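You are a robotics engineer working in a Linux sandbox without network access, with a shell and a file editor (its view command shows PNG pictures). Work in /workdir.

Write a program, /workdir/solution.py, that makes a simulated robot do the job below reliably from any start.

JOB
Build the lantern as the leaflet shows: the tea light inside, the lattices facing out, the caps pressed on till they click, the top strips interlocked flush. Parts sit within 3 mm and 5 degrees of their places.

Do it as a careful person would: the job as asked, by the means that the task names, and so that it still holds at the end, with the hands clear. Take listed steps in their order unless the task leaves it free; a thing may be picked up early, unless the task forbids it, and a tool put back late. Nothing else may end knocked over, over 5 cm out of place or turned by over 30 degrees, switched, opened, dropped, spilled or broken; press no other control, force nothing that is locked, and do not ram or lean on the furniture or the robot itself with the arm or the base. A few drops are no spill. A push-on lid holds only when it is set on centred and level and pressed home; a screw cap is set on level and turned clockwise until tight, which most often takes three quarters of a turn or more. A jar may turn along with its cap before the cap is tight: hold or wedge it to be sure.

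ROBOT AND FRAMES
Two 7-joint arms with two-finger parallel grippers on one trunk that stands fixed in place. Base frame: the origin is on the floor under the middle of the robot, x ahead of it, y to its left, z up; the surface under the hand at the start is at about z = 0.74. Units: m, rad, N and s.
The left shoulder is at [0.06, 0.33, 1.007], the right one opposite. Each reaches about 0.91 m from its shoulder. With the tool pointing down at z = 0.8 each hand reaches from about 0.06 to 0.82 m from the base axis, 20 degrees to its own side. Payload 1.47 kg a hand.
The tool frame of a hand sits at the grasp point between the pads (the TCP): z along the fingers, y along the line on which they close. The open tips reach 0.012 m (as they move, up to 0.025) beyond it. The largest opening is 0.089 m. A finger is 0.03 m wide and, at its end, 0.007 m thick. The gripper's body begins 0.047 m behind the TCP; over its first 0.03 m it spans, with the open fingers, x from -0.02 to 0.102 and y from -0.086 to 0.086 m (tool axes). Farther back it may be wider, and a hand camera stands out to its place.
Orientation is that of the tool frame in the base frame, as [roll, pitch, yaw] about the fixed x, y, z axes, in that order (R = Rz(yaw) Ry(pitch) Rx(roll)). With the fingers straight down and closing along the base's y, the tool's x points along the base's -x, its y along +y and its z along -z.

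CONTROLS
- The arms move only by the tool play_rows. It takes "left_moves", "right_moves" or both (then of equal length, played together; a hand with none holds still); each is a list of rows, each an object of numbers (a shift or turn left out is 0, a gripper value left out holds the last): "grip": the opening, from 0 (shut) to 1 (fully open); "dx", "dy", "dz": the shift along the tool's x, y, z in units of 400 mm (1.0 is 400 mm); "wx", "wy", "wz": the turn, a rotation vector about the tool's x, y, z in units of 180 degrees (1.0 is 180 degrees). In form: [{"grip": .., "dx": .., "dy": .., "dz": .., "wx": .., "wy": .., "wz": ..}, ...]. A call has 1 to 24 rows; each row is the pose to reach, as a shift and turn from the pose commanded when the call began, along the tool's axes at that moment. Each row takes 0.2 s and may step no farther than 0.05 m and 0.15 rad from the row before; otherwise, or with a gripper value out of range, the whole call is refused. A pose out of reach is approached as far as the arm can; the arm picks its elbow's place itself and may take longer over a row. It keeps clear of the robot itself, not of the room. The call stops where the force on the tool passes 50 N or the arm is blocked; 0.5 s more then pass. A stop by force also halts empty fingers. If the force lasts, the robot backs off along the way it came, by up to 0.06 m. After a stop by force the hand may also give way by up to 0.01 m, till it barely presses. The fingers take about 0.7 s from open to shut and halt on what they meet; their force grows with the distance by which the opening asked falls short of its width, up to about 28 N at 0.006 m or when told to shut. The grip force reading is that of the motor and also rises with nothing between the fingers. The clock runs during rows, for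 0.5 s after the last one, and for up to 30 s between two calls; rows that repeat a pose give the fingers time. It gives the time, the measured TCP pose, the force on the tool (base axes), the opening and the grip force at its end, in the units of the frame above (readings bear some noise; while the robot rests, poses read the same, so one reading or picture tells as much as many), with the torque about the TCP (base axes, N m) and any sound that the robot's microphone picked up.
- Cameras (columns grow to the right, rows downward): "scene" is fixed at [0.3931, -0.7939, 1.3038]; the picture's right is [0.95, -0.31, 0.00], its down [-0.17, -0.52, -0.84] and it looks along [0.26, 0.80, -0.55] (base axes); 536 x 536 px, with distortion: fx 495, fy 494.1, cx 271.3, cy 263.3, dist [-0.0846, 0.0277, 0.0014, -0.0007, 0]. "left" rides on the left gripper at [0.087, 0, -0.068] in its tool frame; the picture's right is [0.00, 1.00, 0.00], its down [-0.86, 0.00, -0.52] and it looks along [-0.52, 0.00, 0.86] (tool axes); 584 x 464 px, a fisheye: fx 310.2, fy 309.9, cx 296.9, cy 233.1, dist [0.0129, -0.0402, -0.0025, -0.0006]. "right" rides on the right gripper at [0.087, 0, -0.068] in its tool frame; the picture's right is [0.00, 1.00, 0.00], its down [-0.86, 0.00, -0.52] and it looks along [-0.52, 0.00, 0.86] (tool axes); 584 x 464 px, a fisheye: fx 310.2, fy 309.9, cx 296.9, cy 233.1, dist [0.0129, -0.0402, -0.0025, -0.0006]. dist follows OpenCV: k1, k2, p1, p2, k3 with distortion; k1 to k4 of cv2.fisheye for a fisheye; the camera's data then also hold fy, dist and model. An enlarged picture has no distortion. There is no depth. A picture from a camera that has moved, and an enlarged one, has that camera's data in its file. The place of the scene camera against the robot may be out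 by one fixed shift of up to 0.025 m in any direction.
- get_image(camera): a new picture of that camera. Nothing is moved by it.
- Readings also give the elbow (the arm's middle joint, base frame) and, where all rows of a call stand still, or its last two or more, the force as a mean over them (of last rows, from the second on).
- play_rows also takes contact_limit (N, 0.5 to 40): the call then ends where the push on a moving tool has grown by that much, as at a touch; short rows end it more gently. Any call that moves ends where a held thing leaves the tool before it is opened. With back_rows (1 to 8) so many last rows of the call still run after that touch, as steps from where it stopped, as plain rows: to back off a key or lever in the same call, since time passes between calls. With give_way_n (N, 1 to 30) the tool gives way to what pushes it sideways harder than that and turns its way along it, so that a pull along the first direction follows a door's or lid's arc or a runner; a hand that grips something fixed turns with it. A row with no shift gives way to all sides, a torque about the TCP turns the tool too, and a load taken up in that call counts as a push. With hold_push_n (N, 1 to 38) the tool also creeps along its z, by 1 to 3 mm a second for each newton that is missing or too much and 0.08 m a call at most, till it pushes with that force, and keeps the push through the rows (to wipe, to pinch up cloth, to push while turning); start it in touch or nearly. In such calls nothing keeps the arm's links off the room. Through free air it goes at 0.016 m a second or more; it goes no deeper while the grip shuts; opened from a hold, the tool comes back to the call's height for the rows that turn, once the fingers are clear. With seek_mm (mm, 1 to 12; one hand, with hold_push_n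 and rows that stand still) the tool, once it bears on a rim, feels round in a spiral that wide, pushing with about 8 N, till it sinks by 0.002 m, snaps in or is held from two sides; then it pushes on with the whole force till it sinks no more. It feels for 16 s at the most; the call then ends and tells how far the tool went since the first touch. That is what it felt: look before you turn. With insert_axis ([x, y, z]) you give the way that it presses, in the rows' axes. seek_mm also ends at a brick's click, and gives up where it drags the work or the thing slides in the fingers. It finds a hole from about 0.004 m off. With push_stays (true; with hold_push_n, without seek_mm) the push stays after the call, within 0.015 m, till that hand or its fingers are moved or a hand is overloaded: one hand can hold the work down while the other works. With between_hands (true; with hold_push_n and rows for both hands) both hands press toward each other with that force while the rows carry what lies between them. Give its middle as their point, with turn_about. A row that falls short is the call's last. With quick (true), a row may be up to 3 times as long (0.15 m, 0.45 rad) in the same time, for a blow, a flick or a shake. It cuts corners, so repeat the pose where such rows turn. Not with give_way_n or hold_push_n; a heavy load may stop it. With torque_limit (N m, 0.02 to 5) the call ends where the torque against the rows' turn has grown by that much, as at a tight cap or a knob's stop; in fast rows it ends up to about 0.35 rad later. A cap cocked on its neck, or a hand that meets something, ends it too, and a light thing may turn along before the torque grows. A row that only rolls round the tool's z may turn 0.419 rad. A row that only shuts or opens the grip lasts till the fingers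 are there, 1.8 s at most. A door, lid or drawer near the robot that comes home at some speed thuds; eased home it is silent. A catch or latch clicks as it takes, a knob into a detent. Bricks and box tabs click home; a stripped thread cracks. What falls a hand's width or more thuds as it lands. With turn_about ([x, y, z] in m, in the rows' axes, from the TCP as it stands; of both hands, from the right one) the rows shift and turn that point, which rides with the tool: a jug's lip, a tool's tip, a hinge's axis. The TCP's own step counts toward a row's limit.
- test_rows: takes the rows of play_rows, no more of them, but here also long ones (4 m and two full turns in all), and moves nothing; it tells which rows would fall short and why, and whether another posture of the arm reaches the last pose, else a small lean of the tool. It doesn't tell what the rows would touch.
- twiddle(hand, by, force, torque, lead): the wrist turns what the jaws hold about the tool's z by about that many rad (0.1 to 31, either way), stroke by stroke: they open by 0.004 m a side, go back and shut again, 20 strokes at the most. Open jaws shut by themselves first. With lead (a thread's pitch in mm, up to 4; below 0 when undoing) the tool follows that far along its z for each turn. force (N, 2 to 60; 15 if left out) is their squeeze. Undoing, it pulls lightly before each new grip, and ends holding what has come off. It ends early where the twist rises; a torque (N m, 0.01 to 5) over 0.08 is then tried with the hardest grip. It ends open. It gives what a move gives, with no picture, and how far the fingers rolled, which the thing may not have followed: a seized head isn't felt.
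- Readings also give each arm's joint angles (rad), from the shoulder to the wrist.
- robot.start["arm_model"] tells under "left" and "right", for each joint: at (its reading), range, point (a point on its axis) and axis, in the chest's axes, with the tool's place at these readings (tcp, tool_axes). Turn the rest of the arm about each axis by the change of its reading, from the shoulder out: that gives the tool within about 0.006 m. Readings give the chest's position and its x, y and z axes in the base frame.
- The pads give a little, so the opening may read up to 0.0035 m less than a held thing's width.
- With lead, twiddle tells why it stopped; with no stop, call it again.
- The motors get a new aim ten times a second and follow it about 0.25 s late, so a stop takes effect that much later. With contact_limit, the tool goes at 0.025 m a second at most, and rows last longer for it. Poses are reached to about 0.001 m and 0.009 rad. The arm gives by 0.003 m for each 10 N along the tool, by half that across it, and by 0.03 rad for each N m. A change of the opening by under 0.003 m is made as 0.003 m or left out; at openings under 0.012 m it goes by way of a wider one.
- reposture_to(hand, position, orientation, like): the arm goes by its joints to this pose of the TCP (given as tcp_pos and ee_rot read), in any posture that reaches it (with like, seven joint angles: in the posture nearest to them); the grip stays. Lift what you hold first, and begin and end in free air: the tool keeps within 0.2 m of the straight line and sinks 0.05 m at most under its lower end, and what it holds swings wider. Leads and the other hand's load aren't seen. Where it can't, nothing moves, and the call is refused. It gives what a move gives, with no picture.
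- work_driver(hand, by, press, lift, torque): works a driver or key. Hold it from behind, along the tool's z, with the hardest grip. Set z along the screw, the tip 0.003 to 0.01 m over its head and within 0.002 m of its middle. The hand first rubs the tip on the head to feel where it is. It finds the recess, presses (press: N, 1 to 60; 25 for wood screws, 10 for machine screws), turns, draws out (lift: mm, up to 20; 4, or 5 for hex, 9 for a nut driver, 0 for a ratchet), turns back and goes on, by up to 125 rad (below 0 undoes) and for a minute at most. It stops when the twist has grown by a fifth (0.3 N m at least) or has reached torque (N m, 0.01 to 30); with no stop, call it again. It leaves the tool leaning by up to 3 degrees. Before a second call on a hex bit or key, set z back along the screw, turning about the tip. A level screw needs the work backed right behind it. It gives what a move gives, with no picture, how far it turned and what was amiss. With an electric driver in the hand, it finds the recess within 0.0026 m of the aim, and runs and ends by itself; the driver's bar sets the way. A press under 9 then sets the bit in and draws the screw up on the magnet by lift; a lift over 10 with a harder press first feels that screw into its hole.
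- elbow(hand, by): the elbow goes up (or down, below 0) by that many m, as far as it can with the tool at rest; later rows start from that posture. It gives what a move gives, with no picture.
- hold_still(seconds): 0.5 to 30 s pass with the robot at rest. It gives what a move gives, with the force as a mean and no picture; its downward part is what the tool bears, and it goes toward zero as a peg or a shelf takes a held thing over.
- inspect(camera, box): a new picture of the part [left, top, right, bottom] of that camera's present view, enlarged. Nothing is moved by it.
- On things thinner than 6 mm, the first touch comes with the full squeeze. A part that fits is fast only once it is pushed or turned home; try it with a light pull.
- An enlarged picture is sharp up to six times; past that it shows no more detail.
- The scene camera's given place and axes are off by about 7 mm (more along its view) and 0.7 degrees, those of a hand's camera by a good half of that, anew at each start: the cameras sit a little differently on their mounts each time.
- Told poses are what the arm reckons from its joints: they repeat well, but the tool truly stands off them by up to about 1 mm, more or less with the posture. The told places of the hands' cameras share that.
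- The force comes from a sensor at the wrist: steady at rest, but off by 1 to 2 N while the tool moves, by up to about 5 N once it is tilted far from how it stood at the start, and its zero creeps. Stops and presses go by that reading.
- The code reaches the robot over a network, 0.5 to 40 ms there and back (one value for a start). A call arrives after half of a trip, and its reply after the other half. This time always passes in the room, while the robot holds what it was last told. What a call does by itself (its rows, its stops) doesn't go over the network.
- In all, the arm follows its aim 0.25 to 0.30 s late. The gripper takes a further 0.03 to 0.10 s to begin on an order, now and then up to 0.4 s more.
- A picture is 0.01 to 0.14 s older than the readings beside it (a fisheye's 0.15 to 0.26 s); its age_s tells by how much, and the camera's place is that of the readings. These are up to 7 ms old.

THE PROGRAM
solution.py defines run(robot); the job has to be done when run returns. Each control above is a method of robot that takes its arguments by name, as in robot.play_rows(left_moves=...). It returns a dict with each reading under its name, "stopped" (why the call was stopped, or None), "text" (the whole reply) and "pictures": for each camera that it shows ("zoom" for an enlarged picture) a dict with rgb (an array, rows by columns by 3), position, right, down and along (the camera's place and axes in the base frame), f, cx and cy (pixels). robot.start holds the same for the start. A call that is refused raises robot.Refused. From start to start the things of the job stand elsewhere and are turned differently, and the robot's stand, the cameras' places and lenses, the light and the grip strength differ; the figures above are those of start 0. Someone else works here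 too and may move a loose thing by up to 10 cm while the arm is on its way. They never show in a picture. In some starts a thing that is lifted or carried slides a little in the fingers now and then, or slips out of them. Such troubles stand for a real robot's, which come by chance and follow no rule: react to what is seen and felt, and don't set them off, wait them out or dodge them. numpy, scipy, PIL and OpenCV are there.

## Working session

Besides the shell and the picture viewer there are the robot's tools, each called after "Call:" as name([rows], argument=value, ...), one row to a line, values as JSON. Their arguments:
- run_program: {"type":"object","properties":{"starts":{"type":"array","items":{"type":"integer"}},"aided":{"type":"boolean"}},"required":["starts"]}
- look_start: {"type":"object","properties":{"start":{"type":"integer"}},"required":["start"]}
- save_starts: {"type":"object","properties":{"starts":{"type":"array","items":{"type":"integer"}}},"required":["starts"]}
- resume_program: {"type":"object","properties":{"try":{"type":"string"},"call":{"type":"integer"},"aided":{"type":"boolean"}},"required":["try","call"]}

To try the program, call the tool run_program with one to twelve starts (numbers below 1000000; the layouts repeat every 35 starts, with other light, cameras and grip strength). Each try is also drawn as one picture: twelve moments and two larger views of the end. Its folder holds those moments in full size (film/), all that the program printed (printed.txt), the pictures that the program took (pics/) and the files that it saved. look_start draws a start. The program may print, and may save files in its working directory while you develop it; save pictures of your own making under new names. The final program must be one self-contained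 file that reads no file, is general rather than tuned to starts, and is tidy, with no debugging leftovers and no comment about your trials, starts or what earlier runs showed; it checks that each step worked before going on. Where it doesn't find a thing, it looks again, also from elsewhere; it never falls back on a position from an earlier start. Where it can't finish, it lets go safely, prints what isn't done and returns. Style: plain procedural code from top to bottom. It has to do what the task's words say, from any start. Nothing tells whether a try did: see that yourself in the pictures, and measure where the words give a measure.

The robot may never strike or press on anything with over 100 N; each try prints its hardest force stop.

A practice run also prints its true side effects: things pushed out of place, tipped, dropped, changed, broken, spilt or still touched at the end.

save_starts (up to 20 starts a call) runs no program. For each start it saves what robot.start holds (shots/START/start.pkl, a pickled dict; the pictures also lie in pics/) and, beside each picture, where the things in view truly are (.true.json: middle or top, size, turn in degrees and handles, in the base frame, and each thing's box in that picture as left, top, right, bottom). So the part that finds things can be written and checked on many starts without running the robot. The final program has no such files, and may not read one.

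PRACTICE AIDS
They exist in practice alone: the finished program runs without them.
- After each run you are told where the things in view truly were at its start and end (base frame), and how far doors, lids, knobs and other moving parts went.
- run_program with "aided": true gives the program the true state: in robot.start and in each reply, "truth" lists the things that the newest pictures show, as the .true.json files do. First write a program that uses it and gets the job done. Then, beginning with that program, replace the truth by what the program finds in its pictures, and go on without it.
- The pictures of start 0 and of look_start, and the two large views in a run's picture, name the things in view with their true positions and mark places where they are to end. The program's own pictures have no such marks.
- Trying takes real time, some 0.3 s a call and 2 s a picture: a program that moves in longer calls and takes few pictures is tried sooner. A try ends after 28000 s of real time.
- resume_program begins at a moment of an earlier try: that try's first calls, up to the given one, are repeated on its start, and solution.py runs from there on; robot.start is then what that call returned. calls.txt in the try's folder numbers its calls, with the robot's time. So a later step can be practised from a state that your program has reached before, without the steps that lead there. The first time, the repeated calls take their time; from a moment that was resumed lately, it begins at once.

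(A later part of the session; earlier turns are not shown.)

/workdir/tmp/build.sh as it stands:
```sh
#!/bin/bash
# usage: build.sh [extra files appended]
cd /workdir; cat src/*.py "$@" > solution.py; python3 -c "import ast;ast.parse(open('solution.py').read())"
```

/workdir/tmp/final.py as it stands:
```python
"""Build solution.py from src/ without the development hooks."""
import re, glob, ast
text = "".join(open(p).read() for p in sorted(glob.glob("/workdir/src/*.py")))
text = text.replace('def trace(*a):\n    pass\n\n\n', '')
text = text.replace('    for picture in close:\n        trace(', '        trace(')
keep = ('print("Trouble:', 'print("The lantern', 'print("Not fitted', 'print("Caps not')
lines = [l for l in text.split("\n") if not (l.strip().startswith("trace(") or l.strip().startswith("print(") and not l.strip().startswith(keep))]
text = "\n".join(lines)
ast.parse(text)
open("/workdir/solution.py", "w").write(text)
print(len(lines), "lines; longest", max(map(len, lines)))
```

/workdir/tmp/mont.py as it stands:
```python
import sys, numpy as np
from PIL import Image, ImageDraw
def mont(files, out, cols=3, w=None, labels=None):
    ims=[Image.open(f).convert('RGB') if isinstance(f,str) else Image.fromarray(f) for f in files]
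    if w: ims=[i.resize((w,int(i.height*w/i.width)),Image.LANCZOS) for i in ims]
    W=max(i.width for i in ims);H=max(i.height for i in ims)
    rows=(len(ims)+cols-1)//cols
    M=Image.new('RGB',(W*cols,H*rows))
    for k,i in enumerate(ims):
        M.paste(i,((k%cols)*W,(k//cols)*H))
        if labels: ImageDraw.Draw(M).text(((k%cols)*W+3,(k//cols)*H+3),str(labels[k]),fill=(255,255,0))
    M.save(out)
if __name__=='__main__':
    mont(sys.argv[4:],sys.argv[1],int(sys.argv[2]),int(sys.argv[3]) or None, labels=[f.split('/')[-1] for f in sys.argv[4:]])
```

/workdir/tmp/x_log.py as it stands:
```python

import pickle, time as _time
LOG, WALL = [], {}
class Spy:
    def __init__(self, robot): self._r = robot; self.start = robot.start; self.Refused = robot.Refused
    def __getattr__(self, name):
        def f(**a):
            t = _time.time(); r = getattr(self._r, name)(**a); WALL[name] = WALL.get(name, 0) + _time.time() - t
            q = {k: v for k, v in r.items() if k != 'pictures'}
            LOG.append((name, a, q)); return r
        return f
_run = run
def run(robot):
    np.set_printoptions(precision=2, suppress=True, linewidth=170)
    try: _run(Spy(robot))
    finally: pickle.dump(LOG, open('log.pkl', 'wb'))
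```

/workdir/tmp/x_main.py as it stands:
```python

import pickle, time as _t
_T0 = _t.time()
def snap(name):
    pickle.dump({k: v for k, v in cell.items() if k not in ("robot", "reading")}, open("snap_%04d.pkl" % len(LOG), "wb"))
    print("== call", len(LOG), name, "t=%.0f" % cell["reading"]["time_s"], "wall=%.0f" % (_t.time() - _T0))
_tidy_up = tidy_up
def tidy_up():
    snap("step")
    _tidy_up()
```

Call:
run_program(starts=[247,249,250,252,256,258,259,260,261,262,265,266])

```text
start 247: the program ran to its end; ended at 734 s after 436 calls; force stops 0; side effects: none; picture: runs/036_start247/film.png
truly, at the start (base frame, m): 
truly, at the end (base frame, m): lantern base middle [0.458, 0.181, 0.751], turned -92.0 degrees; battery tea light middle [0.458, 0.181, 0.776], turned -82.0 degrees; grooved post middle [0.405, 0.237, 0.83], turned -91.0 degrees; lattice panel middle [0.513, 0.179, 0.824], turned 88.0 degrees; notched strip middle [0.458, 0.16, 0.901], turned 178.0 degrees; grooved post middle [0.515, 0.234, 0.83], turned 178.0 degrees; lattice panel middle [0.46, 0.236, 0.824], turned 178.0 degrees; notched strip middle [0.459, 0.202, 0.901], turned 178.0 degrees; grooved post middle [0.402, 0.127, 0.83], turned -2.0 degrees; lattice panel middle [0.457, 0.126, 0.824], turned -1.0 degrees; notched strip middle [0.438, 0.181, 0.901], turned -92.0 degrees; grooved post middle [0.512, 0.124, 0.83], turned 89.0 degrees; lattice panel middle [0.403, 0.182, 0.824], turned -91.0 degrees; notched strip middle [0.48, 0.18, 0.901], turned 88.0 degrees; lantern top frame middle [0.459, 0.181, 0.894], turned -92.0 degrees; cherry cap middle [0.512, 0.124, 0.911], turned 179.0 degrees
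The lantern is built.

start 249: the program ran to its end; ended at 741 s after 440 calls; force stops 0; side effects: none; picture: runs/036_start249/film.png
truly, at the start (base frame, m): 
truly, at the end (base frame, m): lantern base middle [0.525, 0.12, 0.751], turned 72.0 degrees; battery tea light middle [0.525, 0.12, 0.776], turned 135.0 degrees; grooved post middle [0.595, 0.155, 0.83], turned 161.0 degrees; lattice panel middle [0.543, 0.172, 0.824], turned 162.0 degrees; notched strip middle [0.532, 0.14, 0.901], turned -18.0 degrees; grooved post middle [0.456, 0.084, 0.83], turned -18.0 degrees; lattice panel middle [0.577, 0.103, 0.824], turned 72.0 degrees; notched strip middle [0.519, 0.1, 0.901], turned -18.0 degrees; grooved post middle [0.56, 0.05, 0.83], turned 73.0 degrees; lattice panel middle [0.473, 0.137, 0.824], turned -108.0 degrees; notched strip middle [0.505, 0.126, 0.901], turned 72.0 degrees; grooved post middle [0.49, 0.189, 0.83], turned -108.0 degrees; lattice panel middle [0.509, 0.067, 0.824], turned -18.0 degrees; notched strip middle [0.545, 0.113, 0.901], turned -108.0 degrees; lantern top frame middle [0.525, 0.12, 0.894], turned 162.0 degrees; cherry cap middle [0.56, 0.05, 0.911], turned -157.0 degrees
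The lantern is built.

start 250: the program ran to its end; ended at 882 s after 485 calls; force stops 0; side effects: none; picture: runs/036_start250/film.png
truly, at the start (base frame, m): 
truly, at the end (base frame, m): lantern base middle [0.551, 0.07, 0.751], turned -105.0 degrees; battery tea light middle [0.552, 0.07, 0.776], turned -159.0 degrees; grooved post middle [0.619, 0.109, 0.83], turned 165.0 degrees; lattice panel middle [0.605, 0.056, 0.824], turned 75.0 degrees; notched strip middle [0.532, 0.075, 0.901], turned 75.0 degrees; grooved post middle [0.484, 0.031, 0.83], turned -15.0 degrees; lattice panel middle [0.566, 0.123, 0.824], turned 165.0 degrees; notched strip middle [0.572, 0.064, 0.901], turned 75.0 degrees; grooved post middle [0.59, 0.003, 0.83], turned 75.0 degrees; lattice panel middle [0.537, 0.017, 0.824], turned -15.0 degrees; notched strip middle [0.557, 0.09, 0.901], turned 165.0 degrees; grooved post middle [0.513, 0.138, 0.83], turned -105.0 degrees; lattice panel middle [0.498, 0.085, 0.824], turned -105.0 degrees; notched strip middle [0.547, 0.05, 0.901], turned 165.0 degrees; lantern top frame middle [0.552, 0.07, 0.894], turned 165.0 degrees; cherry cap middle [0.59, 0.003, 0.911], turned -118.0 degrees
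Trouble: the panel is not in the fingers
The lantern is built.

start 252: the program ran to its end; ended at 1137 s after 587 calls; force stops 0; side effects: none; picture: runs/036_start252/film.png
truly, at the start (base frame, m): 
truly, at the end (base frame, m): lantern base middle [0.518, 0.117, 0.751], turned -106.0 degrees; battery tea light middle [0.519, 0.118, 0.776], turned 58.0 degrees; grooved post middle [0.586, 0.155, 0.83], turned 164.0 degrees; lattice panel middle [0.534, 0.17, 0.824], turned 164.0 degrees; notched strip middle [0.513, 0.098, 0.901], turned 164.0 degrees; grooved post middle [0.45, 0.079, 0.83], turned -16.0 degrees; lattice panel middle [0.571, 0.102, 0.824], turned 74.0 degrees; notched strip middle [0.498, 0.123, 0.901], turned -106.0 degrees; grooved post middle [0.556, 0.049, 0.83], turned 75.0 degrees; lattice panel middle [0.465, 0.132, 0.824], turned -106.0 degrees; notched strip middle [0.524, 0.138, 0.901], turned -16.0 degrees; grooved post middle [0.48, 0.185, 0.83], turned -106.0 degrees; lattice panel middle [0.504, 0.065, 0.824], turned -16.0 degrees; notched strip middle [0.539, 0.112, 0.901], turned -106.0 degrees; lantern top frame middle [0.518, 0.118, 0.894], turned -16.0 degrees; cherry cap middle [0.48, 0.185, 0.911], turned 133.0 degrees
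Trouble: the frame is not in the fingers
Trouble: the lower strip is not in the fingers
The lantern is built.

start 256: the program ran to its end; ended at 685 s after 412 calls; force stops 0; side effects: none; picture: runs/036_start256/film.png
truly, at the start (base frame, m): 
truly, at the end (base frame, m): lantern base middle [0.468, 0.159, 0.751], turned 98.0 degrees; battery tea light middle [0.467, 0.158, 0.776], turned 19.0 degrees; grooved post middle [0.515, 0.221, 0.83], turned -172.0 degrees; lattice panel middle [0.523, 0.166, 0.824], turned 98.0 degrees; notched strip middle [0.489, 0.162, 0.901], turned -81.0 degrees; grooved post middle [0.422, 0.096, 0.83], turned 8.0 degrees; lattice panel middle [0.461, 0.213, 0.824], turned -172.0 degrees; notched strip middle [0.448, 0.156, 0.901], turned 98.0 degrees; grooved post middle [0.531, 0.112, 0.83], turned 97.0 degrees; lattice panel middle [0.476, 0.104, 0.824], turned 8.0 degrees; notched strip middle [0.465, 0.179, 0.901], turned -172.0 degrees; grooved post middle [0.406, 0.205, 0.83], turned -82.0 degrees; lattice panel middle [0.414, 0.15, 0.824], turned -82.0 degrees; notched strip middle [0.471, 0.138, 0.901], turned 8.0 degrees; lantern top frame middle [0.468, 0.159, 0.894], turned 98.0 degrees; cherry cap middle [0.422, 0.096, 0.911], turned 125.0 degrees
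The lantern is built.

start 258: the program ran to its end; ended at 717 s after 416 calls; force stops 0; side effects: none; picture: runs/036_start258/film.png
truly, at the start (base frame, m): 
truly, at the end (base frame, m): lantern base middle [0.51, 0.122, 0.751], turned -59.0 degrees; battery tea light middle [0.51, 0.121, 0.776], turned 102.0 degrees; grooved post middle [0.528, 0.197, 0.83], turned -149.0 degrees; lattice panel middle [0.557, 0.15, 0.824], turned 121.0 degrees; notched strip middle [0.492, 0.111, 0.901], turned -59.0 degrees; grooved post middle [0.491, 0.046, 0.83], turned 31.0 degrees; lattice panel middle [0.482, 0.169, 0.824], turned -149.0 degrees; notched strip middle [0.528, 0.133, 0.901], turned -59.0 degrees; grooved post middle [0.586, 0.103, 0.83], turned 122.0 degrees; lattice panel middle [0.539, 0.075, 0.824], turned 31.0 degrees; notched strip middle [0.521, 0.104, 0.901], turned 31.0 degrees; grooved post middle [0.434, 0.14, 0.83], turned -59.0 degrees; lattice panel middle [0.463, 0.093, 0.824], turned -59.0 degrees; notched strip middle [0.5, 0.14, 0.901], turned -149.0 degrees; lantern top frame middle [0.51, 0.122, 0.894], turned -59.0 degrees; cherry cap middle [0.434, 0.14, 0.911], turned -86.0 degrees
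The lantern is built.

start 259: the program ran to its end; ended at 1211 s after 572 calls; force stops 0; side effects: none; picture: runs/036_start259/film.png
truly, at the start (base frame, m): 
truly, at the end (base frame, m): lantern base middle [0.542, 0.117, 0.751], turned -84.0 degrees; battery tea light middle [0.542, 0.118, 0.776], turned -111.0 degrees; grooved post middle [0.591, 0.178, 0.83], turned -174.0 degrees; lattice panel middle [0.597, 0.123, 0.824], turned 96.0 degrees; notched strip middle [0.545, 0.097, 0.901], turned -173.0 degrees; grooved post middle [0.603, 0.068, 0.83], turned 96.0 degrees; lattice panel middle [0.549, 0.062, 0.824], turned 7.0 degrees; notched strip middle [0.54, 0.138, 0.901], turned -173.0 degrees; grooved post middle [0.494, 0.056, 0.83], turned 6.0 degrees; lattice panel middle [0.487, 0.11, 0.824], turned -84.0 degrees; notched strip middle [0.522, 0.115, 0.901], turned -83.0 degrees; grooved post middle [0.481, 0.166, 0.83], turned -84.0 degrees; lattice panel middle [0.536, 0.172, 0.824], turned -174.0 degrees; notched strip middle [0.563, 0.12, 0.901], turned -84.0 degrees; lantern top frame middle [0.542, 0.117, 0.894], turned 6.0 degrees; cherry cap middle [0.494, 0.056, 0.911], turned 170.0 degrees
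Trouble: the post is not in the fingers
The lantern is built.

start 260: the program ran to its end; ended at 1143 s after 545 calls; force stops 0; side effects: none; picture: runs/036_start260/film.png
truly, at the start (base frame, m): 
truly, at the end (base frame, m): lantern base middle [0.53, 0.08, 0.751], turned 113.0 degrees; battery tea light middle [0.53, 0.081, 0.776], turned -67.0 degrees; grooved post middle [0.559, 0.153, 0.83], turned -157.0 degrees; lattice panel middle [0.552, 0.03, 0.824], turned 24.0 degrees; notched strip middle [0.55, 0.089, 0.901], turned 113.0 degrees; grooved post middle [0.501, 0.008, 0.83], turned 23.0 degrees; lattice panel middle [0.58, 0.102, 0.824], turned 113.0 degrees; notched strip middle [0.511, 0.072, 0.901], turned 113.0 degrees; grooved post middle [0.602, 0.052, 0.83], turned 112.0 degrees; lattice panel middle [0.508, 0.131, 0.824], turned -156.0 degrees; notched strip middle [0.539, 0.061, 0.901], turned -157.0 degrees; grooved post middle [0.458, 0.109, 0.83], turned -66.0 degrees; lattice panel middle [0.48, 0.058, 0.824], turned -67.0 degrees; notched strip middle [0.522, 0.099, 0.901], turned -156.0 degrees; lantern top frame middle [0.53, 0.08, 0.894], turned 113.0 degrees; cherry cap middle [0.458, 0.109, 0.911], turned -130.0 degrees
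Trouble: the post is not in the fingers
The lantern is built.

start 261: the program ran to its end; ended at 778 s after 444 calls; force stops 0; side effects: none; picture: runs/036_start261/film.png
truly, at the start (base frame, m): 
truly, at the end (base frame, m): lantern base middle [0.504, 0.15, 0.751], turned -91.0 degrees; battery tea light middle [0.504, 0.15, 0.776], turned -37.0 degrees; grooved post middle [0.45, 0.206, 0.83], turned -91.0 degrees; lattice panel middle [0.505, 0.204, 0.824], turned 179.0 degrees; notched strip middle [0.504, 0.129, 0.901], turned 179.0 degrees; grooved post middle [0.56, 0.204, 0.83], turned 179.0 degrees; lattice panel middle [0.504, 0.095, 0.824], turned -1.0 degrees; notched strip middle [0.504, 0.171, 0.901], turned -1.0 degrees; grooved post middle [0.448, 0.096, 0.829], turned -1.0 degrees; lattice panel middle [0.449, 0.15, 0.824], turned -91.0 degrees; notched strip middle [0.525, 0.149, 0.901], turned -91.0 degrees; grooved post middle [0.558, 0.094, 0.83], turned 89.0 degrees; lattice panel middle [0.559, 0.149, 0.824], turned 89.0 degrees; notched strip middle [0.483, 0.15, 0.901], turned -91.0 degrees; lantern top frame middle [0.504, 0.15, 0.894], turned -1.0 degrees; cherry cap middle [0.45, 0.206, 0.911], turned 30.0 degrees
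The lantern is built.

start 262: the program ran to its end; ended at 779 s after 461 calls; force stops 0; side effects: none; picture: runs/036_start262/film.png
truly, at the start (base frame, m): 
truly, at the end (base frame, m): lantern base middle [0.461, 0.183, 0.751], turned 68.0 degrees; battery tea light middle [0.462, 0.183, 0.776], turned -175.0 degrees; grooved post middle [0.431, 0.255, 0.83], turned -112.0 degrees; lattice panel middle [0.482, 0.234, 0.824], turned 158.0 degrees; notched strip middle [0.453, 0.164, 0.901], turned -22.0 degrees; grooved post middle [0.39, 0.153, 0.83], turned -22.0 degrees; lattice panel middle [0.441, 0.132, 0.824], turned -22.0 degrees; notched strip middle [0.469, 0.203, 0.901], turned -22.0 degrees; grooved post middle [0.491, 0.111, 0.83], turned 68.0 degrees; lattice panel middle [0.512, 0.162, 0.824], turned 68.0 degrees; notched strip middle [0.481, 0.176, 0.901], turned 68.0 degrees; grooved post middle [0.533, 0.213, 0.83], turned 159.0 degrees; lattice panel middle [0.41, 0.204, 0.824], turned -112.0 degrees; notched strip middle [0.442, 0.191, 0.901], turned 68.0 degrees; lantern top frame middle [0.461, 0.183, 0.894], turned -112.0 degrees; cherry cap middle [0.39, 0.153, 0.911], turned 75.0 degrees
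The lantern is built.

start 265: the program ran to its end; ended at 900 s after 487 calls; force stops 0; side effects: none; picture: runs/036_start265/film.png
truly, at the start (base frame, m): 
truly, at the end (base frame, m): lantern base middle [0.497, 0.162, 0.751], turned -22.0 degrees; battery tea light middle [0.497, 0.162, 0.776], turned -138.0 degrees; grooved post middle [0.467, 0.233, 0.83], turned -112.0 degrees; lattice panel middle [0.518, 0.213, 0.824], turned 158.0 degrees; notched strip middle [0.49, 0.142, 0.901], turned 158.0 degrees; grooved post middle [0.528, 0.09, 0.83], turned 67.0 degrees; lattice panel middle [0.478, 0.111, 0.824], turned -22.0 degrees; notched strip middle [0.506, 0.181, 0.901], turned -22.0 degrees; grooved post middle [0.426, 0.131, 0.83], turned -22.0 degrees; lattice panel middle [0.549, 0.142, 0.824], turned 68.0 degrees; notched strip middle [0.479, 0.169, 0.901], turned 68.0 degrees; grooved post middle [0.569, 0.193, 0.83], turned 159.0 degrees; lattice panel middle [0.446, 0.182, 0.824], turned -112.0 degrees; notched strip middle [0.517, 0.154, 0.901], turned -112.0 degrees; lantern top frame middle [0.498, 0.162, 0.894], turned 68.0 degrees; cherry cap middle [0.426, 0.131, 0.911], turned 153.0 degrees
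Trouble: the frame is not where it was
The lantern is built.

start 266: the program ran to its end; ended at 746 s after 431 calls; force stops 0; side effects: none; picture: runs/036_start266/film.png
truly, at the start (base frame, m): 
truly, at the end (base frame, m): lantern base middle [0.543, 0.031, 0.751], turned 117.0 degrees; battery tea light middle [0.543, 0.031, 0.776], turned -152.0 degrees; grooved post middle [0.568, 0.105, 0.83], turned -153.0 degrees; lattice panel middle [0.593, 0.056, 0.824], turned 117.0 degrees; notched strip middle [0.562, 0.041, 0.901], turned -63.0 degrees; grooved post middle [0.618, 0.007, 0.83], turned 118.0 degrees; lattice panel middle [0.569, -0.018, 0.824], turned 27.0 degrees; notched strip middle [0.525, 0.022, 0.901], turned -63.0 degrees; grooved post middle [0.519, -0.043, 0.83], turned 27.0 degrees; lattice panel middle [0.494, 0.005, 0.824], turned -63.0 degrees; notched strip middle [0.534, 0.05, 0.901], turned -153.0 degrees; grooved post middle [0.469, 0.055, 0.83], turned -63.0 degrees; lattice panel middle [0.519, 0.08, 0.824], turned -153.0 degrees; notched strip middle [0.553, 0.012, 0.901], turned 27.0 degrees; lantern top frame middle [0.543, 0.031, 0.894], turned 117.0 degrees; cherry cap middle [0.469, 0.055, 0.911], turned 106.0 degrees
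The lantern is built.
```

```bash
cd /workdir; ls -d runs/036*; md5sum solution.py; cp solution.py tmp/final_036.py; for d in runs/036*; do echo $d $(grep -ci "click" $d/calls.txt) $(ls $d/pics | grep png | tail -1); done; head -c 600 runs/036_start247/calls.txt; python tmp/mont.py /tmp/m1.png 4 420 $(for d in runs/036*; do echo $d/pics/$(ls $d/pics | grep png | tail -1); done)
```

```text
runs/036_start247
runs/036_start249
runs/036_start250
runs/036_start252
runs/036_start256
runs/036_start258
runs/036_start259
runs/036_start260
runs/036_start261
runs/036_start262
runs/036_start265
runs/036_start266
08984ec414541528fecffa5c8de5cd00  solution.py
runs/036_start247 0 479_zoom.png
runs/036_start249 0 484_zoom.png
runs/036_start250 0 532_zoom.png
runs/036_start252 0 637_zoom.png
runs/036_start256 0 455_zoom.png
runs/036_start258 0 459_zoom.png
runs/036_start259 0 622_zoom.png
runs/036_start260 0 595_zoom.png
runs/036_start261 0 489_zoom.png
runs/036_start262 0 506_zoom.png
runs/036_start265 0 533_zoom.png
runs/036_start266 0 475_zoom.png
1 4.6 s play_rows
2 7.9 s play_rows
3 12.4 s play_rows
4 15.6 s play_rows
5 18.5 s play_rows
6 18.5 s get_image
7 23.1 s play_rows
8 23.1 s get_image
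9 27.7 s play_rows
10 27.7 s get_image
11 31.6 s play_rows
12 31.6 s get_image
13 35.6 s play_rows
14 35.6 s get_image
15 40.4 s play_rows
16 40.4 s get_image
17 42.2 s play_rows
18 42.2 s get_image
19 46.8 s play_rows
20 46.8 s get_image
21 52.0 s play_rows
22 55.0 s play_rows
23 55.0 s get_image
24 59.6 s play_rows
25 59.6 s get_image
26 64.2 s play_rows
27 64.2 s get_image
28 68.1 s play_rows
29 68.1 s get_image
30 72.1 s play_rows
31 72.1 s g
```

View /tmp/m1.png

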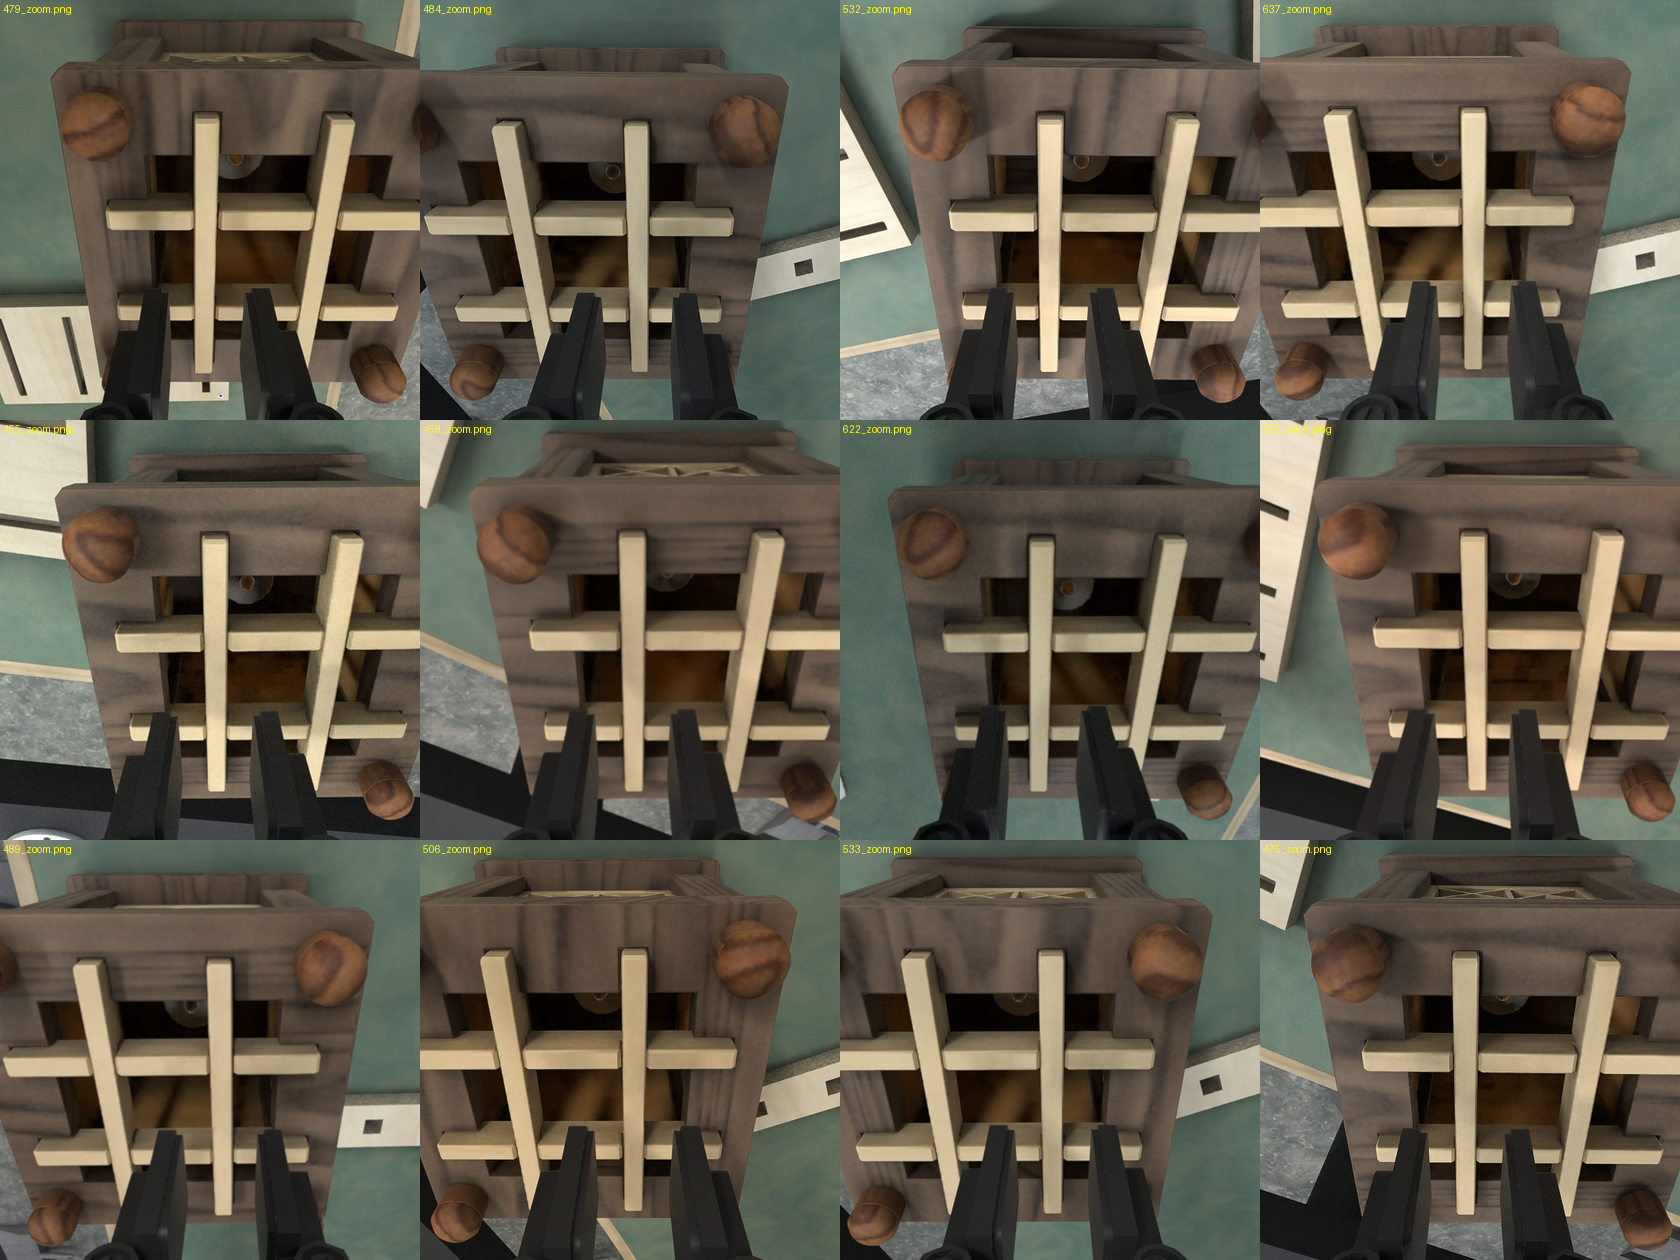

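```bash
cd /workdir; bash tmp/build.sh tmp/x_main.py tmp/x_drop.py tmp/x_trace.py tmp/x_log.py; df -h /workdir | tail -1
```

```text
/dev/vda        252G   32G   50G  39% /
```

Call:
run_program(starts=[282,283,284,285,287,291,293,294,295,296,297,300])

```text
start 282: the program ran to its end; ended at 2894 s after 1142 calls; force stops 0; side effects: none; picture: runs/037_start282/film.png
truly, at the start (base frame, m): 
truly, at the end (base frame, m): lantern base middle [0.457, 0.18, 0.751], turned -91.0 degrees; battery tea light middle [0.457, 0.18, 0.776], turned -81.0 degrees; grooved post middle [0.403, 0.236, 0.83], turned -90.0 degrees; lattice panel middle [0.458, 0.236, 0.824], turned 179.0 degrees; notched strip middle [0.437, 0.181, 0.901], turned -91.0 degrees; grooved post middle [0.402, 0.126, 0.83], turned -1.0 degrees; lattice panel middle [0.457, 0.126, 0.824], turned 0.0 degrees; notched strip middle [0.479, 0.181, 0.901], turned 89.0 degrees; grooved post middle [0.512, 0.125, 0.83], turned 90.0 degrees; lattice panel middle [0.402, 0.181, 0.824], turned -91.0 degrees; notched strip middle [0.458, 0.202, 0.901], turned -1.0 degrees; grooved post middle [0.513, 0.235, 0.83], turned 179.0 degrees; lattice panel middle [0.512, 0.18, 0.824], turned 89.0 degrees; notched strip middle [0.457, 0.16, 0.901], turned -1.0 degrees; lantern top frame middle [0.457, 0.181, 0.894], turned -91.0 degrees; cherry cap middle [0.402, 0.126, 0.911], turned 121.0 degrees
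62 ! dropped post 5 26 [0.62 0.04 1.05]
62 Trouble: the post is not in the fingers
221 Trouble: the post is not in the fingers
340 Trouble: the panel is not in the fingers
645 ! dropped cap 3 36 [ 0.42 -0.01  1.  ]
645 Trouble: the cap is not in the fingers
749 ! dropped lower strip 5 25 [ 0.79 -0.23  0.99]
749 Trouble: the lower strip is not in the fingers
1133 The lantern is built.

start 283: the program ran to its end; ended at 1278 s after 601 calls; force stops 0; side effects: none; picture: runs/037_start283/film.png
truly, at the start (base frame, m): 
truly, at the end (base frame, m): lantern base middle [0.549, 0.04, 0.751], turned 94.0 degrees; battery tea light middle [0.549, 0.039, 0.776], turned -126.0 degrees; grooved post middle [0.6, 0.098, 0.83], turned -177.0 degrees; lattice panel middle [0.553, -0.015, 0.824], turned 4.0 degrees; notched strip middle [0.57, 0.041, 0.901], turned 94.0 degrees; grooved post middle [0.497, -0.019, 0.83], turned 4.0 degrees; lattice panel middle [0.546, 0.094, 0.824], turned -176.0 degrees; notched strip middle [0.528, 0.038, 0.901], turned -86.0 degrees; grooved post middle [0.607, -0.012, 0.83], turned 94.0 degrees; lattice panel middle [0.494, 0.036, 0.824], turned -87.0 degrees; notched strip middle [0.548, 0.061, 0.901], turned 4.0 degrees; grooved post middle [0.491, 0.091, 0.83], turned -86.0 degrees; lattice panel middle [0.604, 0.043, 0.824], turned 94.0 degrees; notched strip middle [0.551, 0.019, 0.901], turned -176.0 degrees; lantern top frame middle [0.549, 0.04, 0.894], turned 94.0 degrees; cherry cap middle [0.6, 0.098, 0.911], turned -106.0 degrees
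85 ! dropped post 4 9 [ 0.61 -0.01  0.92]
85 Trouble: the post is not in the fingers
228 ! dropped panel 6 14 [0.53 0.1  1.03]
228 Trouble: the panel is not in the fingers
600 The lantern is built.

start 284: the simulator could not run this start; take another

start 285: the program ran to its end; ended at 2400 s after 985 calls; force stops 0; side effects: lamp strip on the floor; picture: runs/037_start285/film.png
truly, at the start (base frame, m): 
truly, at the end (base frame, m): lantern base middle [0.553, 0.069, 0.751], turned -105.0 degrees; battery tea light middle [0.553, 0.069, 0.776], turned -143.0 degrees; grooved post middle [0.621, 0.108, 0.83], turned 165.0 degrees; lattice panel middle [0.607, 0.055, 0.824], turned 75.0 degrees; notched strip middle [0.548, 0.049, 0.901], turned -15.0 degrees; grooved post middle [0.486, 0.03, 0.83], turned -15.0 degrees; lattice panel middle [0.569, 0.122, 0.824], turned 165.0 degrees; notched strip middle [0.559, 0.09, 0.901], turned 165.0 degrees; grooved post middle [0.592, 0.002, 0.83], turned 74.0 degrees; lattice panel middle [0.54, 0.016, 0.824], turned -15.0 degrees; notched strip middle [0.123, -0.313, 0.004], turned -113.0 degrees; grooved post middle [0.515, 0.137, 0.83], turned -105.0 degrees; lattice panel middle [0.5, 0.084, 0.824], turned -105.0 degrees; notched strip middle [0.534, 0.075, 0.901], turned -105.0 degrees; lantern top frame middle [0.553, 0.07, 0.894], turned 165.0 degrees; cherry cap middle [0.592, 0.002, 0.911], turned -118.0 degrees
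71 ! dropped light 8 23 [ 0.57 -0.05  0.97]
71 Trouble: the light is not in the fingers
307 Trouble: the cap is not where it was
361 ! dropped cap 3 17 [ 0.72 -0.17  0.96]
361 Trouble: the cap is not in the fingers
678 ! dropped upper strip 4 17 [ 0.44 -0.15  0.99]
678 Trouble: the upper strip is not in the fingers
760 Trouble: the upper strip is not to be found
815 Trouble: no place to look from
815 Trouble: no place to look from
815 Trouble: no place to look from
815 Trouble: no place to look from
828 Trouble: the upper strip is not to be found
900 Trouble: the upper strip is not to be found
982 Trouble: the upper strip is not to be found
982 The lantern is not finished: gave up on fit next

start 287: the program ran to its end; ended at 1563 s after 681 calls; force stops 0; side effects: none; picture: runs/037_start287/film.png
truly, at the start (base frame, m): 
truly, at the end (base frame, m): 
264 Trouble: the panel is not in the fingers
680 The lantern is not finished: not every panel got to its place

start 291: the program ran to its end; ended at 1411 s after 619 calls; force stops 0; side effects: lamp cap on the floor; picture: runs/037_start291/film.png
truly, at the start (base frame, m): 
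truly, at the end (base frame, m): 
212 Trouble: the frame is not in the fingers
300 ! dropped cap 9 27 [ 0.48 -0.17  0.99]
300 Trouble: the cap is not in the fingers
390 Trouble: the cap is not to be found
464 Trouble: the cap is not to be found
541 Trouble: the cap is not to be found
618 Trouble: the cap is not to be found
618 The lantern is not finished: gave up on fit next

start 293: the program ran to its end; ended at 2613 s after 1025 calls; force stops 1, the hardest at 50 N; side effects: none; picture: runs/037_start293/film.png
truly, at the start (base frame, m): 
truly, at the end (base frame, m): lantern base middle [0.513, 0.121, 0.751], turned -59.0 degrees; battery tea light middle [0.512, 0.121, 0.776], turned 108.0 degrees; grooved post middle [0.531, 0.197, 0.83], turned -149.0 degrees; lattice panel middle [0.56, 0.149, 0.824], turned 121.0 degrees; notched strip middle [0.495, 0.111, 0.901], turned 121.0 degrees; grooved post middle [0.494, 0.045, 0.83], turned 31.0 degrees; lattice panel middle [0.484, 0.169, 0.824], turned -149.0 degrees; notched strip middle [0.531, 0.132, 0.901], turned -59.0 degrees; grooved post middle [0.588, 0.102, 0.83], turned 121.0 degrees; lattice panel middle [0.542, 0.074, 0.824], turned 31.0 degrees; notched strip middle [0.523, 0.103, 0.901], turned 31.0 degrees; grooved post middle [0.437, 0.14, 0.83], turned -59.0 degrees; lattice panel middle [0.466, 0.093, 0.824], turned -59.0 degrees; notched strip middle [0.502, 0.14, 0.901], turned -149.0 degrees; lantern top frame middle [0.513, 0.121, 0.894], turned -59.0 degrees; cherry cap middle [0.437, 0.14, 0.911], turned -75.0 degrees
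81 ! dropped post 3 30 [ 0.64 -0.05  1.05]
81 Trouble: the post is not in the fingers
371 Trouble: the panel is not in the fingers
551 ! dropped cap 4 18 [ 0.57 -0.23  0.96]
551 Trouble: the cap is not in the fingers
716 Trouble: the cap is not where it was
847 ! dropped lower strip 13 20 [0.5  0.11 0.99]
847 Trouble: the lower strip is not in the fingers
1024 The lantern is built.

start 294: the program ran to its end; ended at 1792 s after 716 calls; force stops 0; side effects: lamp cap is still touched; picture: runs/037_start294/film.png
truly, at the start (base frame, m): 
truly, at the end (base frame, m): 
98 ! dropped post 3 18 [ 0.53 -0.03  0.92]
98 Trouble: the post is not in the fingers
392 ! dropped cap 3 26 [ 0.36 -0.1   0.96]
392 Trouble: the cap is not in the fingers
473 Trouble: the cap is not to be found
554 Trouble: the cap is not to be found
634 Trouble: the cap is not to be found
715 Trouble: the cap is not to be found
715 The lantern is not finished: gave up on fit next

start 295: the program ran to its end; ended at 1443 s after 657 calls; force stops 1, the hardest at 50 N; side effects: none; picture: runs/037_start295/film.png
truly, at the start (base frame, m): 
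truly, at the end (base frame, m): lantern base middle [0.527, 0.079, 0.751], turned 113.0 degrees; battery tea light middle [0.528, 0.079, 0.776], turned -37.0 degrees; grooved post middle [0.557, 0.151, 0.83], turned -157.0 degrees; lattice panel middle [0.579, 0.1, 0.824], turned 113.0 degrees; notched strip middle [0.547, 0.087, 0.901], turned 113.0 degrees; grooved post middle [0.498, 0.007, 0.83], turned 23.0 degrees; lattice panel middle [0.507, 0.13, 0.824], turned -157.0 degrees; notched strip middle [0.508, 0.071, 0.901], turned 112.0 degrees; grooved post middle [0.6, 0.05, 0.83], turned 113.0 degrees; lattice panel middle [0.477, 0.057, 0.824], turned -67.0 degrees; notched strip middle [0.535, 0.059, 0.901], turned -157.0 degrees; grooved post middle [0.456, 0.109, 0.83], turned -67.0 degrees; lattice panel middle [0.549, 0.029, 0.824], turned -157.0 degrees; notched strip middle [0.52, 0.098, 0.901], turned -157.0 degrees; lantern top frame middle [0.528, 0.079, 0.894], turned 113.0 degrees; cherry cap middle [0.456, 0.109, 0.911], turned -131.0 degrees
120 ! dropped post 4 19 [ 0.42 -0.01  1.04]
120 Trouble: the post is not in the fingers
274 ! dropped panel 3 15 [0.56 0.28 1.06]
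274 Trouble: the panel is not in the fingers
656 The lantern is built.

start 296: the program ran to its end; ended at 1221 s after 588 calls; force stops 0; side effects: none; picture: runs/037_start296/film.png
truly, at the start (base frame, m): 
truly, at the end (base frame, m): lantern base middle [0.501, 0.153, 0.751], turned -92.0 degrees; battery tea light middle [0.501, 0.153, 0.776], turned -36.0 degrees; grooved post middle [0.447, 0.209, 0.83], turned -91.0 degrees; lattice panel middle [0.503, 0.207, 0.824], turned 178.0 degrees; notched strip middle [0.5, 0.132, 0.901], turned 178.0 degrees; grooved post middle [0.557, 0.206, 0.83], turned 179.0 degrees; lattice panel middle [0.5, 0.098, 0.824], turned -1.0 degrees; notched strip middle [0.501, 0.174, 0.901], turned -2.0 degrees; grooved post middle [0.444, 0.099, 0.83], turned -2.0 degrees; lattice panel middle [0.446, 0.154, 0.824], turned -91.0 degrees; notched strip middle [0.522, 0.153, 0.901], turned -92.0 degrees; grooved post middle [0.554, 0.096, 0.83], turned 89.0 degrees; lattice panel middle [0.556, 0.151, 0.824], turned 88.0 degrees; notched strip middle [0.48, 0.154, 0.901], turned -92.0 degrees; lantern top frame middle [0.501, 0.153, 0.894], turned -2.0 degrees; cherry cap middle [0.447, 0.209, 0.911], turned 29.0 degrees
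138 ! dropped post 3 26 [0.58 0.03 1.07]
138 Trouble: the post is not in the fingers
290 ! dropped panel 14 22 [0.51 0.14 1.06]
290 Trouble: the panel is not in the fingers
583 The lantern is built.

start 297: the program ran to its end; ended at 1486 s after 832 calls; force stops 0; side effects: none; picture: runs/037_start297/film.png
truly, at the start (base frame, m): 
truly, at the end (base frame, m): 
241 ! dropped frame 6 22 [0.57 0.44 0.96]
241 Trouble: the frame is not in the fingers
311 ! dropped cap 4 17 [0.63 0.11 0.96]
311 Trouble: the cap is not in the fingers
487 Trouble: the cap does not go into its place
604 Trouble: the cap does not go into its place
681 Trouble: the cap does not go into its place
752 Trouble: the cap does not go into its place
826 Trouble: the cap does not go into its place
826 The lantern is not finished: gave up on fit next

start 300: the program ran to its end; ended at 1515 s after 708 calls; force stops 0; side effects: none; picture: runs/037_start300/film.png
truly, at the start (base frame, m): 
truly, at the end (base frame, m): lantern base middle [0.498, 0.161, 0.751], turned -21.0 degrees; battery tea light middle [0.498, 0.162, 0.776], turned -71.0 degrees; grooved post middle [0.467, 0.233, 0.83], turned -111.0 degrees; lattice panel middle [0.518, 0.212, 0.824], turned 158.0 degrees; notched strip middle [0.491, 0.142, 0.901], turned 159.0 degrees; grooved post middle [0.529, 0.09, 0.83], turned 68.0 degrees; lattice panel middle [0.479, 0.11, 0.824], turned -21.0 degrees; notched strip middle [0.507, 0.181, 0.901], turned -21.0 degrees; grooved post middle [0.427, 0.13, 0.83], turned -21.0 degrees; lattice panel middle [0.549, 0.141, 0.824], turned 69.0 degrees; notched strip middle [0.479, 0.17, 0.901], turned 68.0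 degrees; grooved post middle [0.57, 0.192, 0.83], turned 159.0 degrees; lattice panel middle [0.447, 0.181, 0.824], turned -111.0 degrees; notched strip middle [0.518, 0.154, 0.901], turned 69.0 degrees; lantern top frame middle [0.498, 0.162, 0.894], turned -111.0 degrees; cherry cap middle [0.427, 0.13, 0.911], turned -82.0 degrees
69 ! dropped light 6 13 [0.49 0.17 0.82]
69 Trouble: the light is not in the fingers
317 ! dropped cap 3 22 [ 0.68 -0.3   0.96]
317 Trouble: the cap is not in the fingers
542 ! dropped upper strip 4 34 [0.38 0.01 0.99]
542 Trouble: the upper strip is not in the fingers
706 The lantern is built.
```

```bash
cd /workdir; python tmp/final.py; md5sum solution.py; grep -n "Trouble\|found\|drag\|regrip\|aside" runs/037_start287/trace.txt | cut -c1-150 | head -60
```

```text
2455 lines; longest 169
08984ec414541528fecffa5c8de5cd00  solution.py
21:aside light left -0.0 [0.47 0.08] [ 0.46 -0.13] [0. 0. 1.]
24:aside lower strip right 0.17 [0.48 0.24] [ 0.52 -0.13] [0. 0. 1.]
30:aside cap right -0.0 [0.53 0.07] [ 0.44 -0.01] [0. 0. 1.]
36:  dragged [0.9, -0.2, 0.1]
211:Trouble: the panel is not in the fingers
225:found panel 0.92 [0.5733, 0.2518, 0.757] [-0.03 -0.97  0.23] False
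226:aside frame left 0.35 [0.69 0.5 ] [ 0.5  -0.33] [0. 0. 1.]
231:drag panel left 24 [0.573, 0.252] [0.184, -0.055, 0.0] -0.8253356149096782
239:found panel 0.9 [0.5756, 0.2496, 0.7571] [-0.03 -0.98  0.22] True
241:drag panel left 60 [0.576, 0.25] [0.18, 0.216, 0.0] -0.9553364891256059
262:found panel 1.05 [0.7334, 0.2074, 0.7437] [ 0. -1.  0.] False
263:aside lower strip right 1.01 [ 0.78 -0.16] [0.44 0.33] [0. 0. 1.]
271:aside upper strip left 0.0 [ 0.56 -0.17] [0.52 0.43] [0. 0. 1.]
278:aside lower strip left 0.0 [ 0.52 -0.13] [0.54 0.47] [0. 0. 1.]
285:aside upper strip right 0.0 [ 0.63 -0.18] [ 0.68 -0.37] [0. 0. 1.]
292:drag panel left 24 [0.733, 0.207] [0.032, -0.184, 0.0] -0.9553364891256059
300:found panel 1.05 [0.7715, 0.0524, 0.7437] [-0. -1.  0.] False
302:aside lower strip left 0.0 [0.44 0.33] [ 0.5  -0.09] [0. 0. 1.]
309:aside upper strip left 0.0 [0.52 0.43] [ 0.5  -0.13] [0. 0. 1.]
316:aside lower strip left 0.0 [0.54 0.47] [ 0.5  -0.17] [0. 0. 1.]
323:drag panel left 60 [0.771, 0.052] [-0.06, 0.4, 0.0] -0.9553364891256059
332:found panel 1.04 [0.7545, 0.068, 0.7437] [-0. -1.  0.] False
334:drag panel left 60 [0.754, 0.068] [-0.056, 0.39, 0.0] -0.9553364891256059
342:found panel 1.05 [0.7533, 0.0954, 0.7437] [-0. -1.  0.] False
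344:drag panel left 60 [0.753, 0.095] [-0.084, 0.356, 0.0] -0.9553364891256059
352:found panel 1.05 [0.7497, 0.1253, 0.7437] [ 0. -1.  0.] False
354:drag panel left 60 [0.75, 0.125] [-0.112, 0.328, 0.0] -0.9553364891256059
362:found panel 1.05 [0.7505, 0.1478, 0.7437] [ 0. -1.  0.] False
364:drag panel left 60 [0.75, 0.148] [-0.136, 0.308, 0.0] -0.9553364891256059
372:found panel 1.05 [0.7668, 0.1952, 0.7437] [ 0. -1.  0.] False
374:drag panel left 60 [0.767, 0.195] [-0.2, 0.272, 0.0] -0.9553364891256059
382:found panel 1.03 [0.7761, 0.2211, 0.7437] [-0. -1.  0.] False
384:drag panel left 60 [0.776, 0.221] [-0.236, 0.24, 0.0] -0.9553364891256059
392:found panel 1.05 [0.7776, 0.2285, 0.7437] [-0. -1.  0.] False
394:drag panel left 60 [0.778, 0.229] [-0.24, 0.24, 0.0] -0.9553364891256059
402:found panel 1.04 [0.7786, 0.2318, 0.7437] [ 0. -1.  0.] False
404:drag panel left 60 [0.779, 0.232] [-0.244, 0.236, 0.0] -0.9553364891256059
412:found panel 1.0 [0.7807, 0.2296, 0.7437] [-0. -1.  0.] False
414:drag panel left 60 [0.781, 0.23] [-0.244, 0.236, 0.0] -0.9553364891256059
422:found panel 1.0 [0.7804, 0.2292, 0.7437] [-0. -1.  0.] False
424:drag panel left 60 [0.78, 0.229] [-0.244, 0.236, 0.0] -0.9553364891256059
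432:found panel 1.03 [0.7784, 0.2293, 0.7437] [ 0. -1.  0.] False
```

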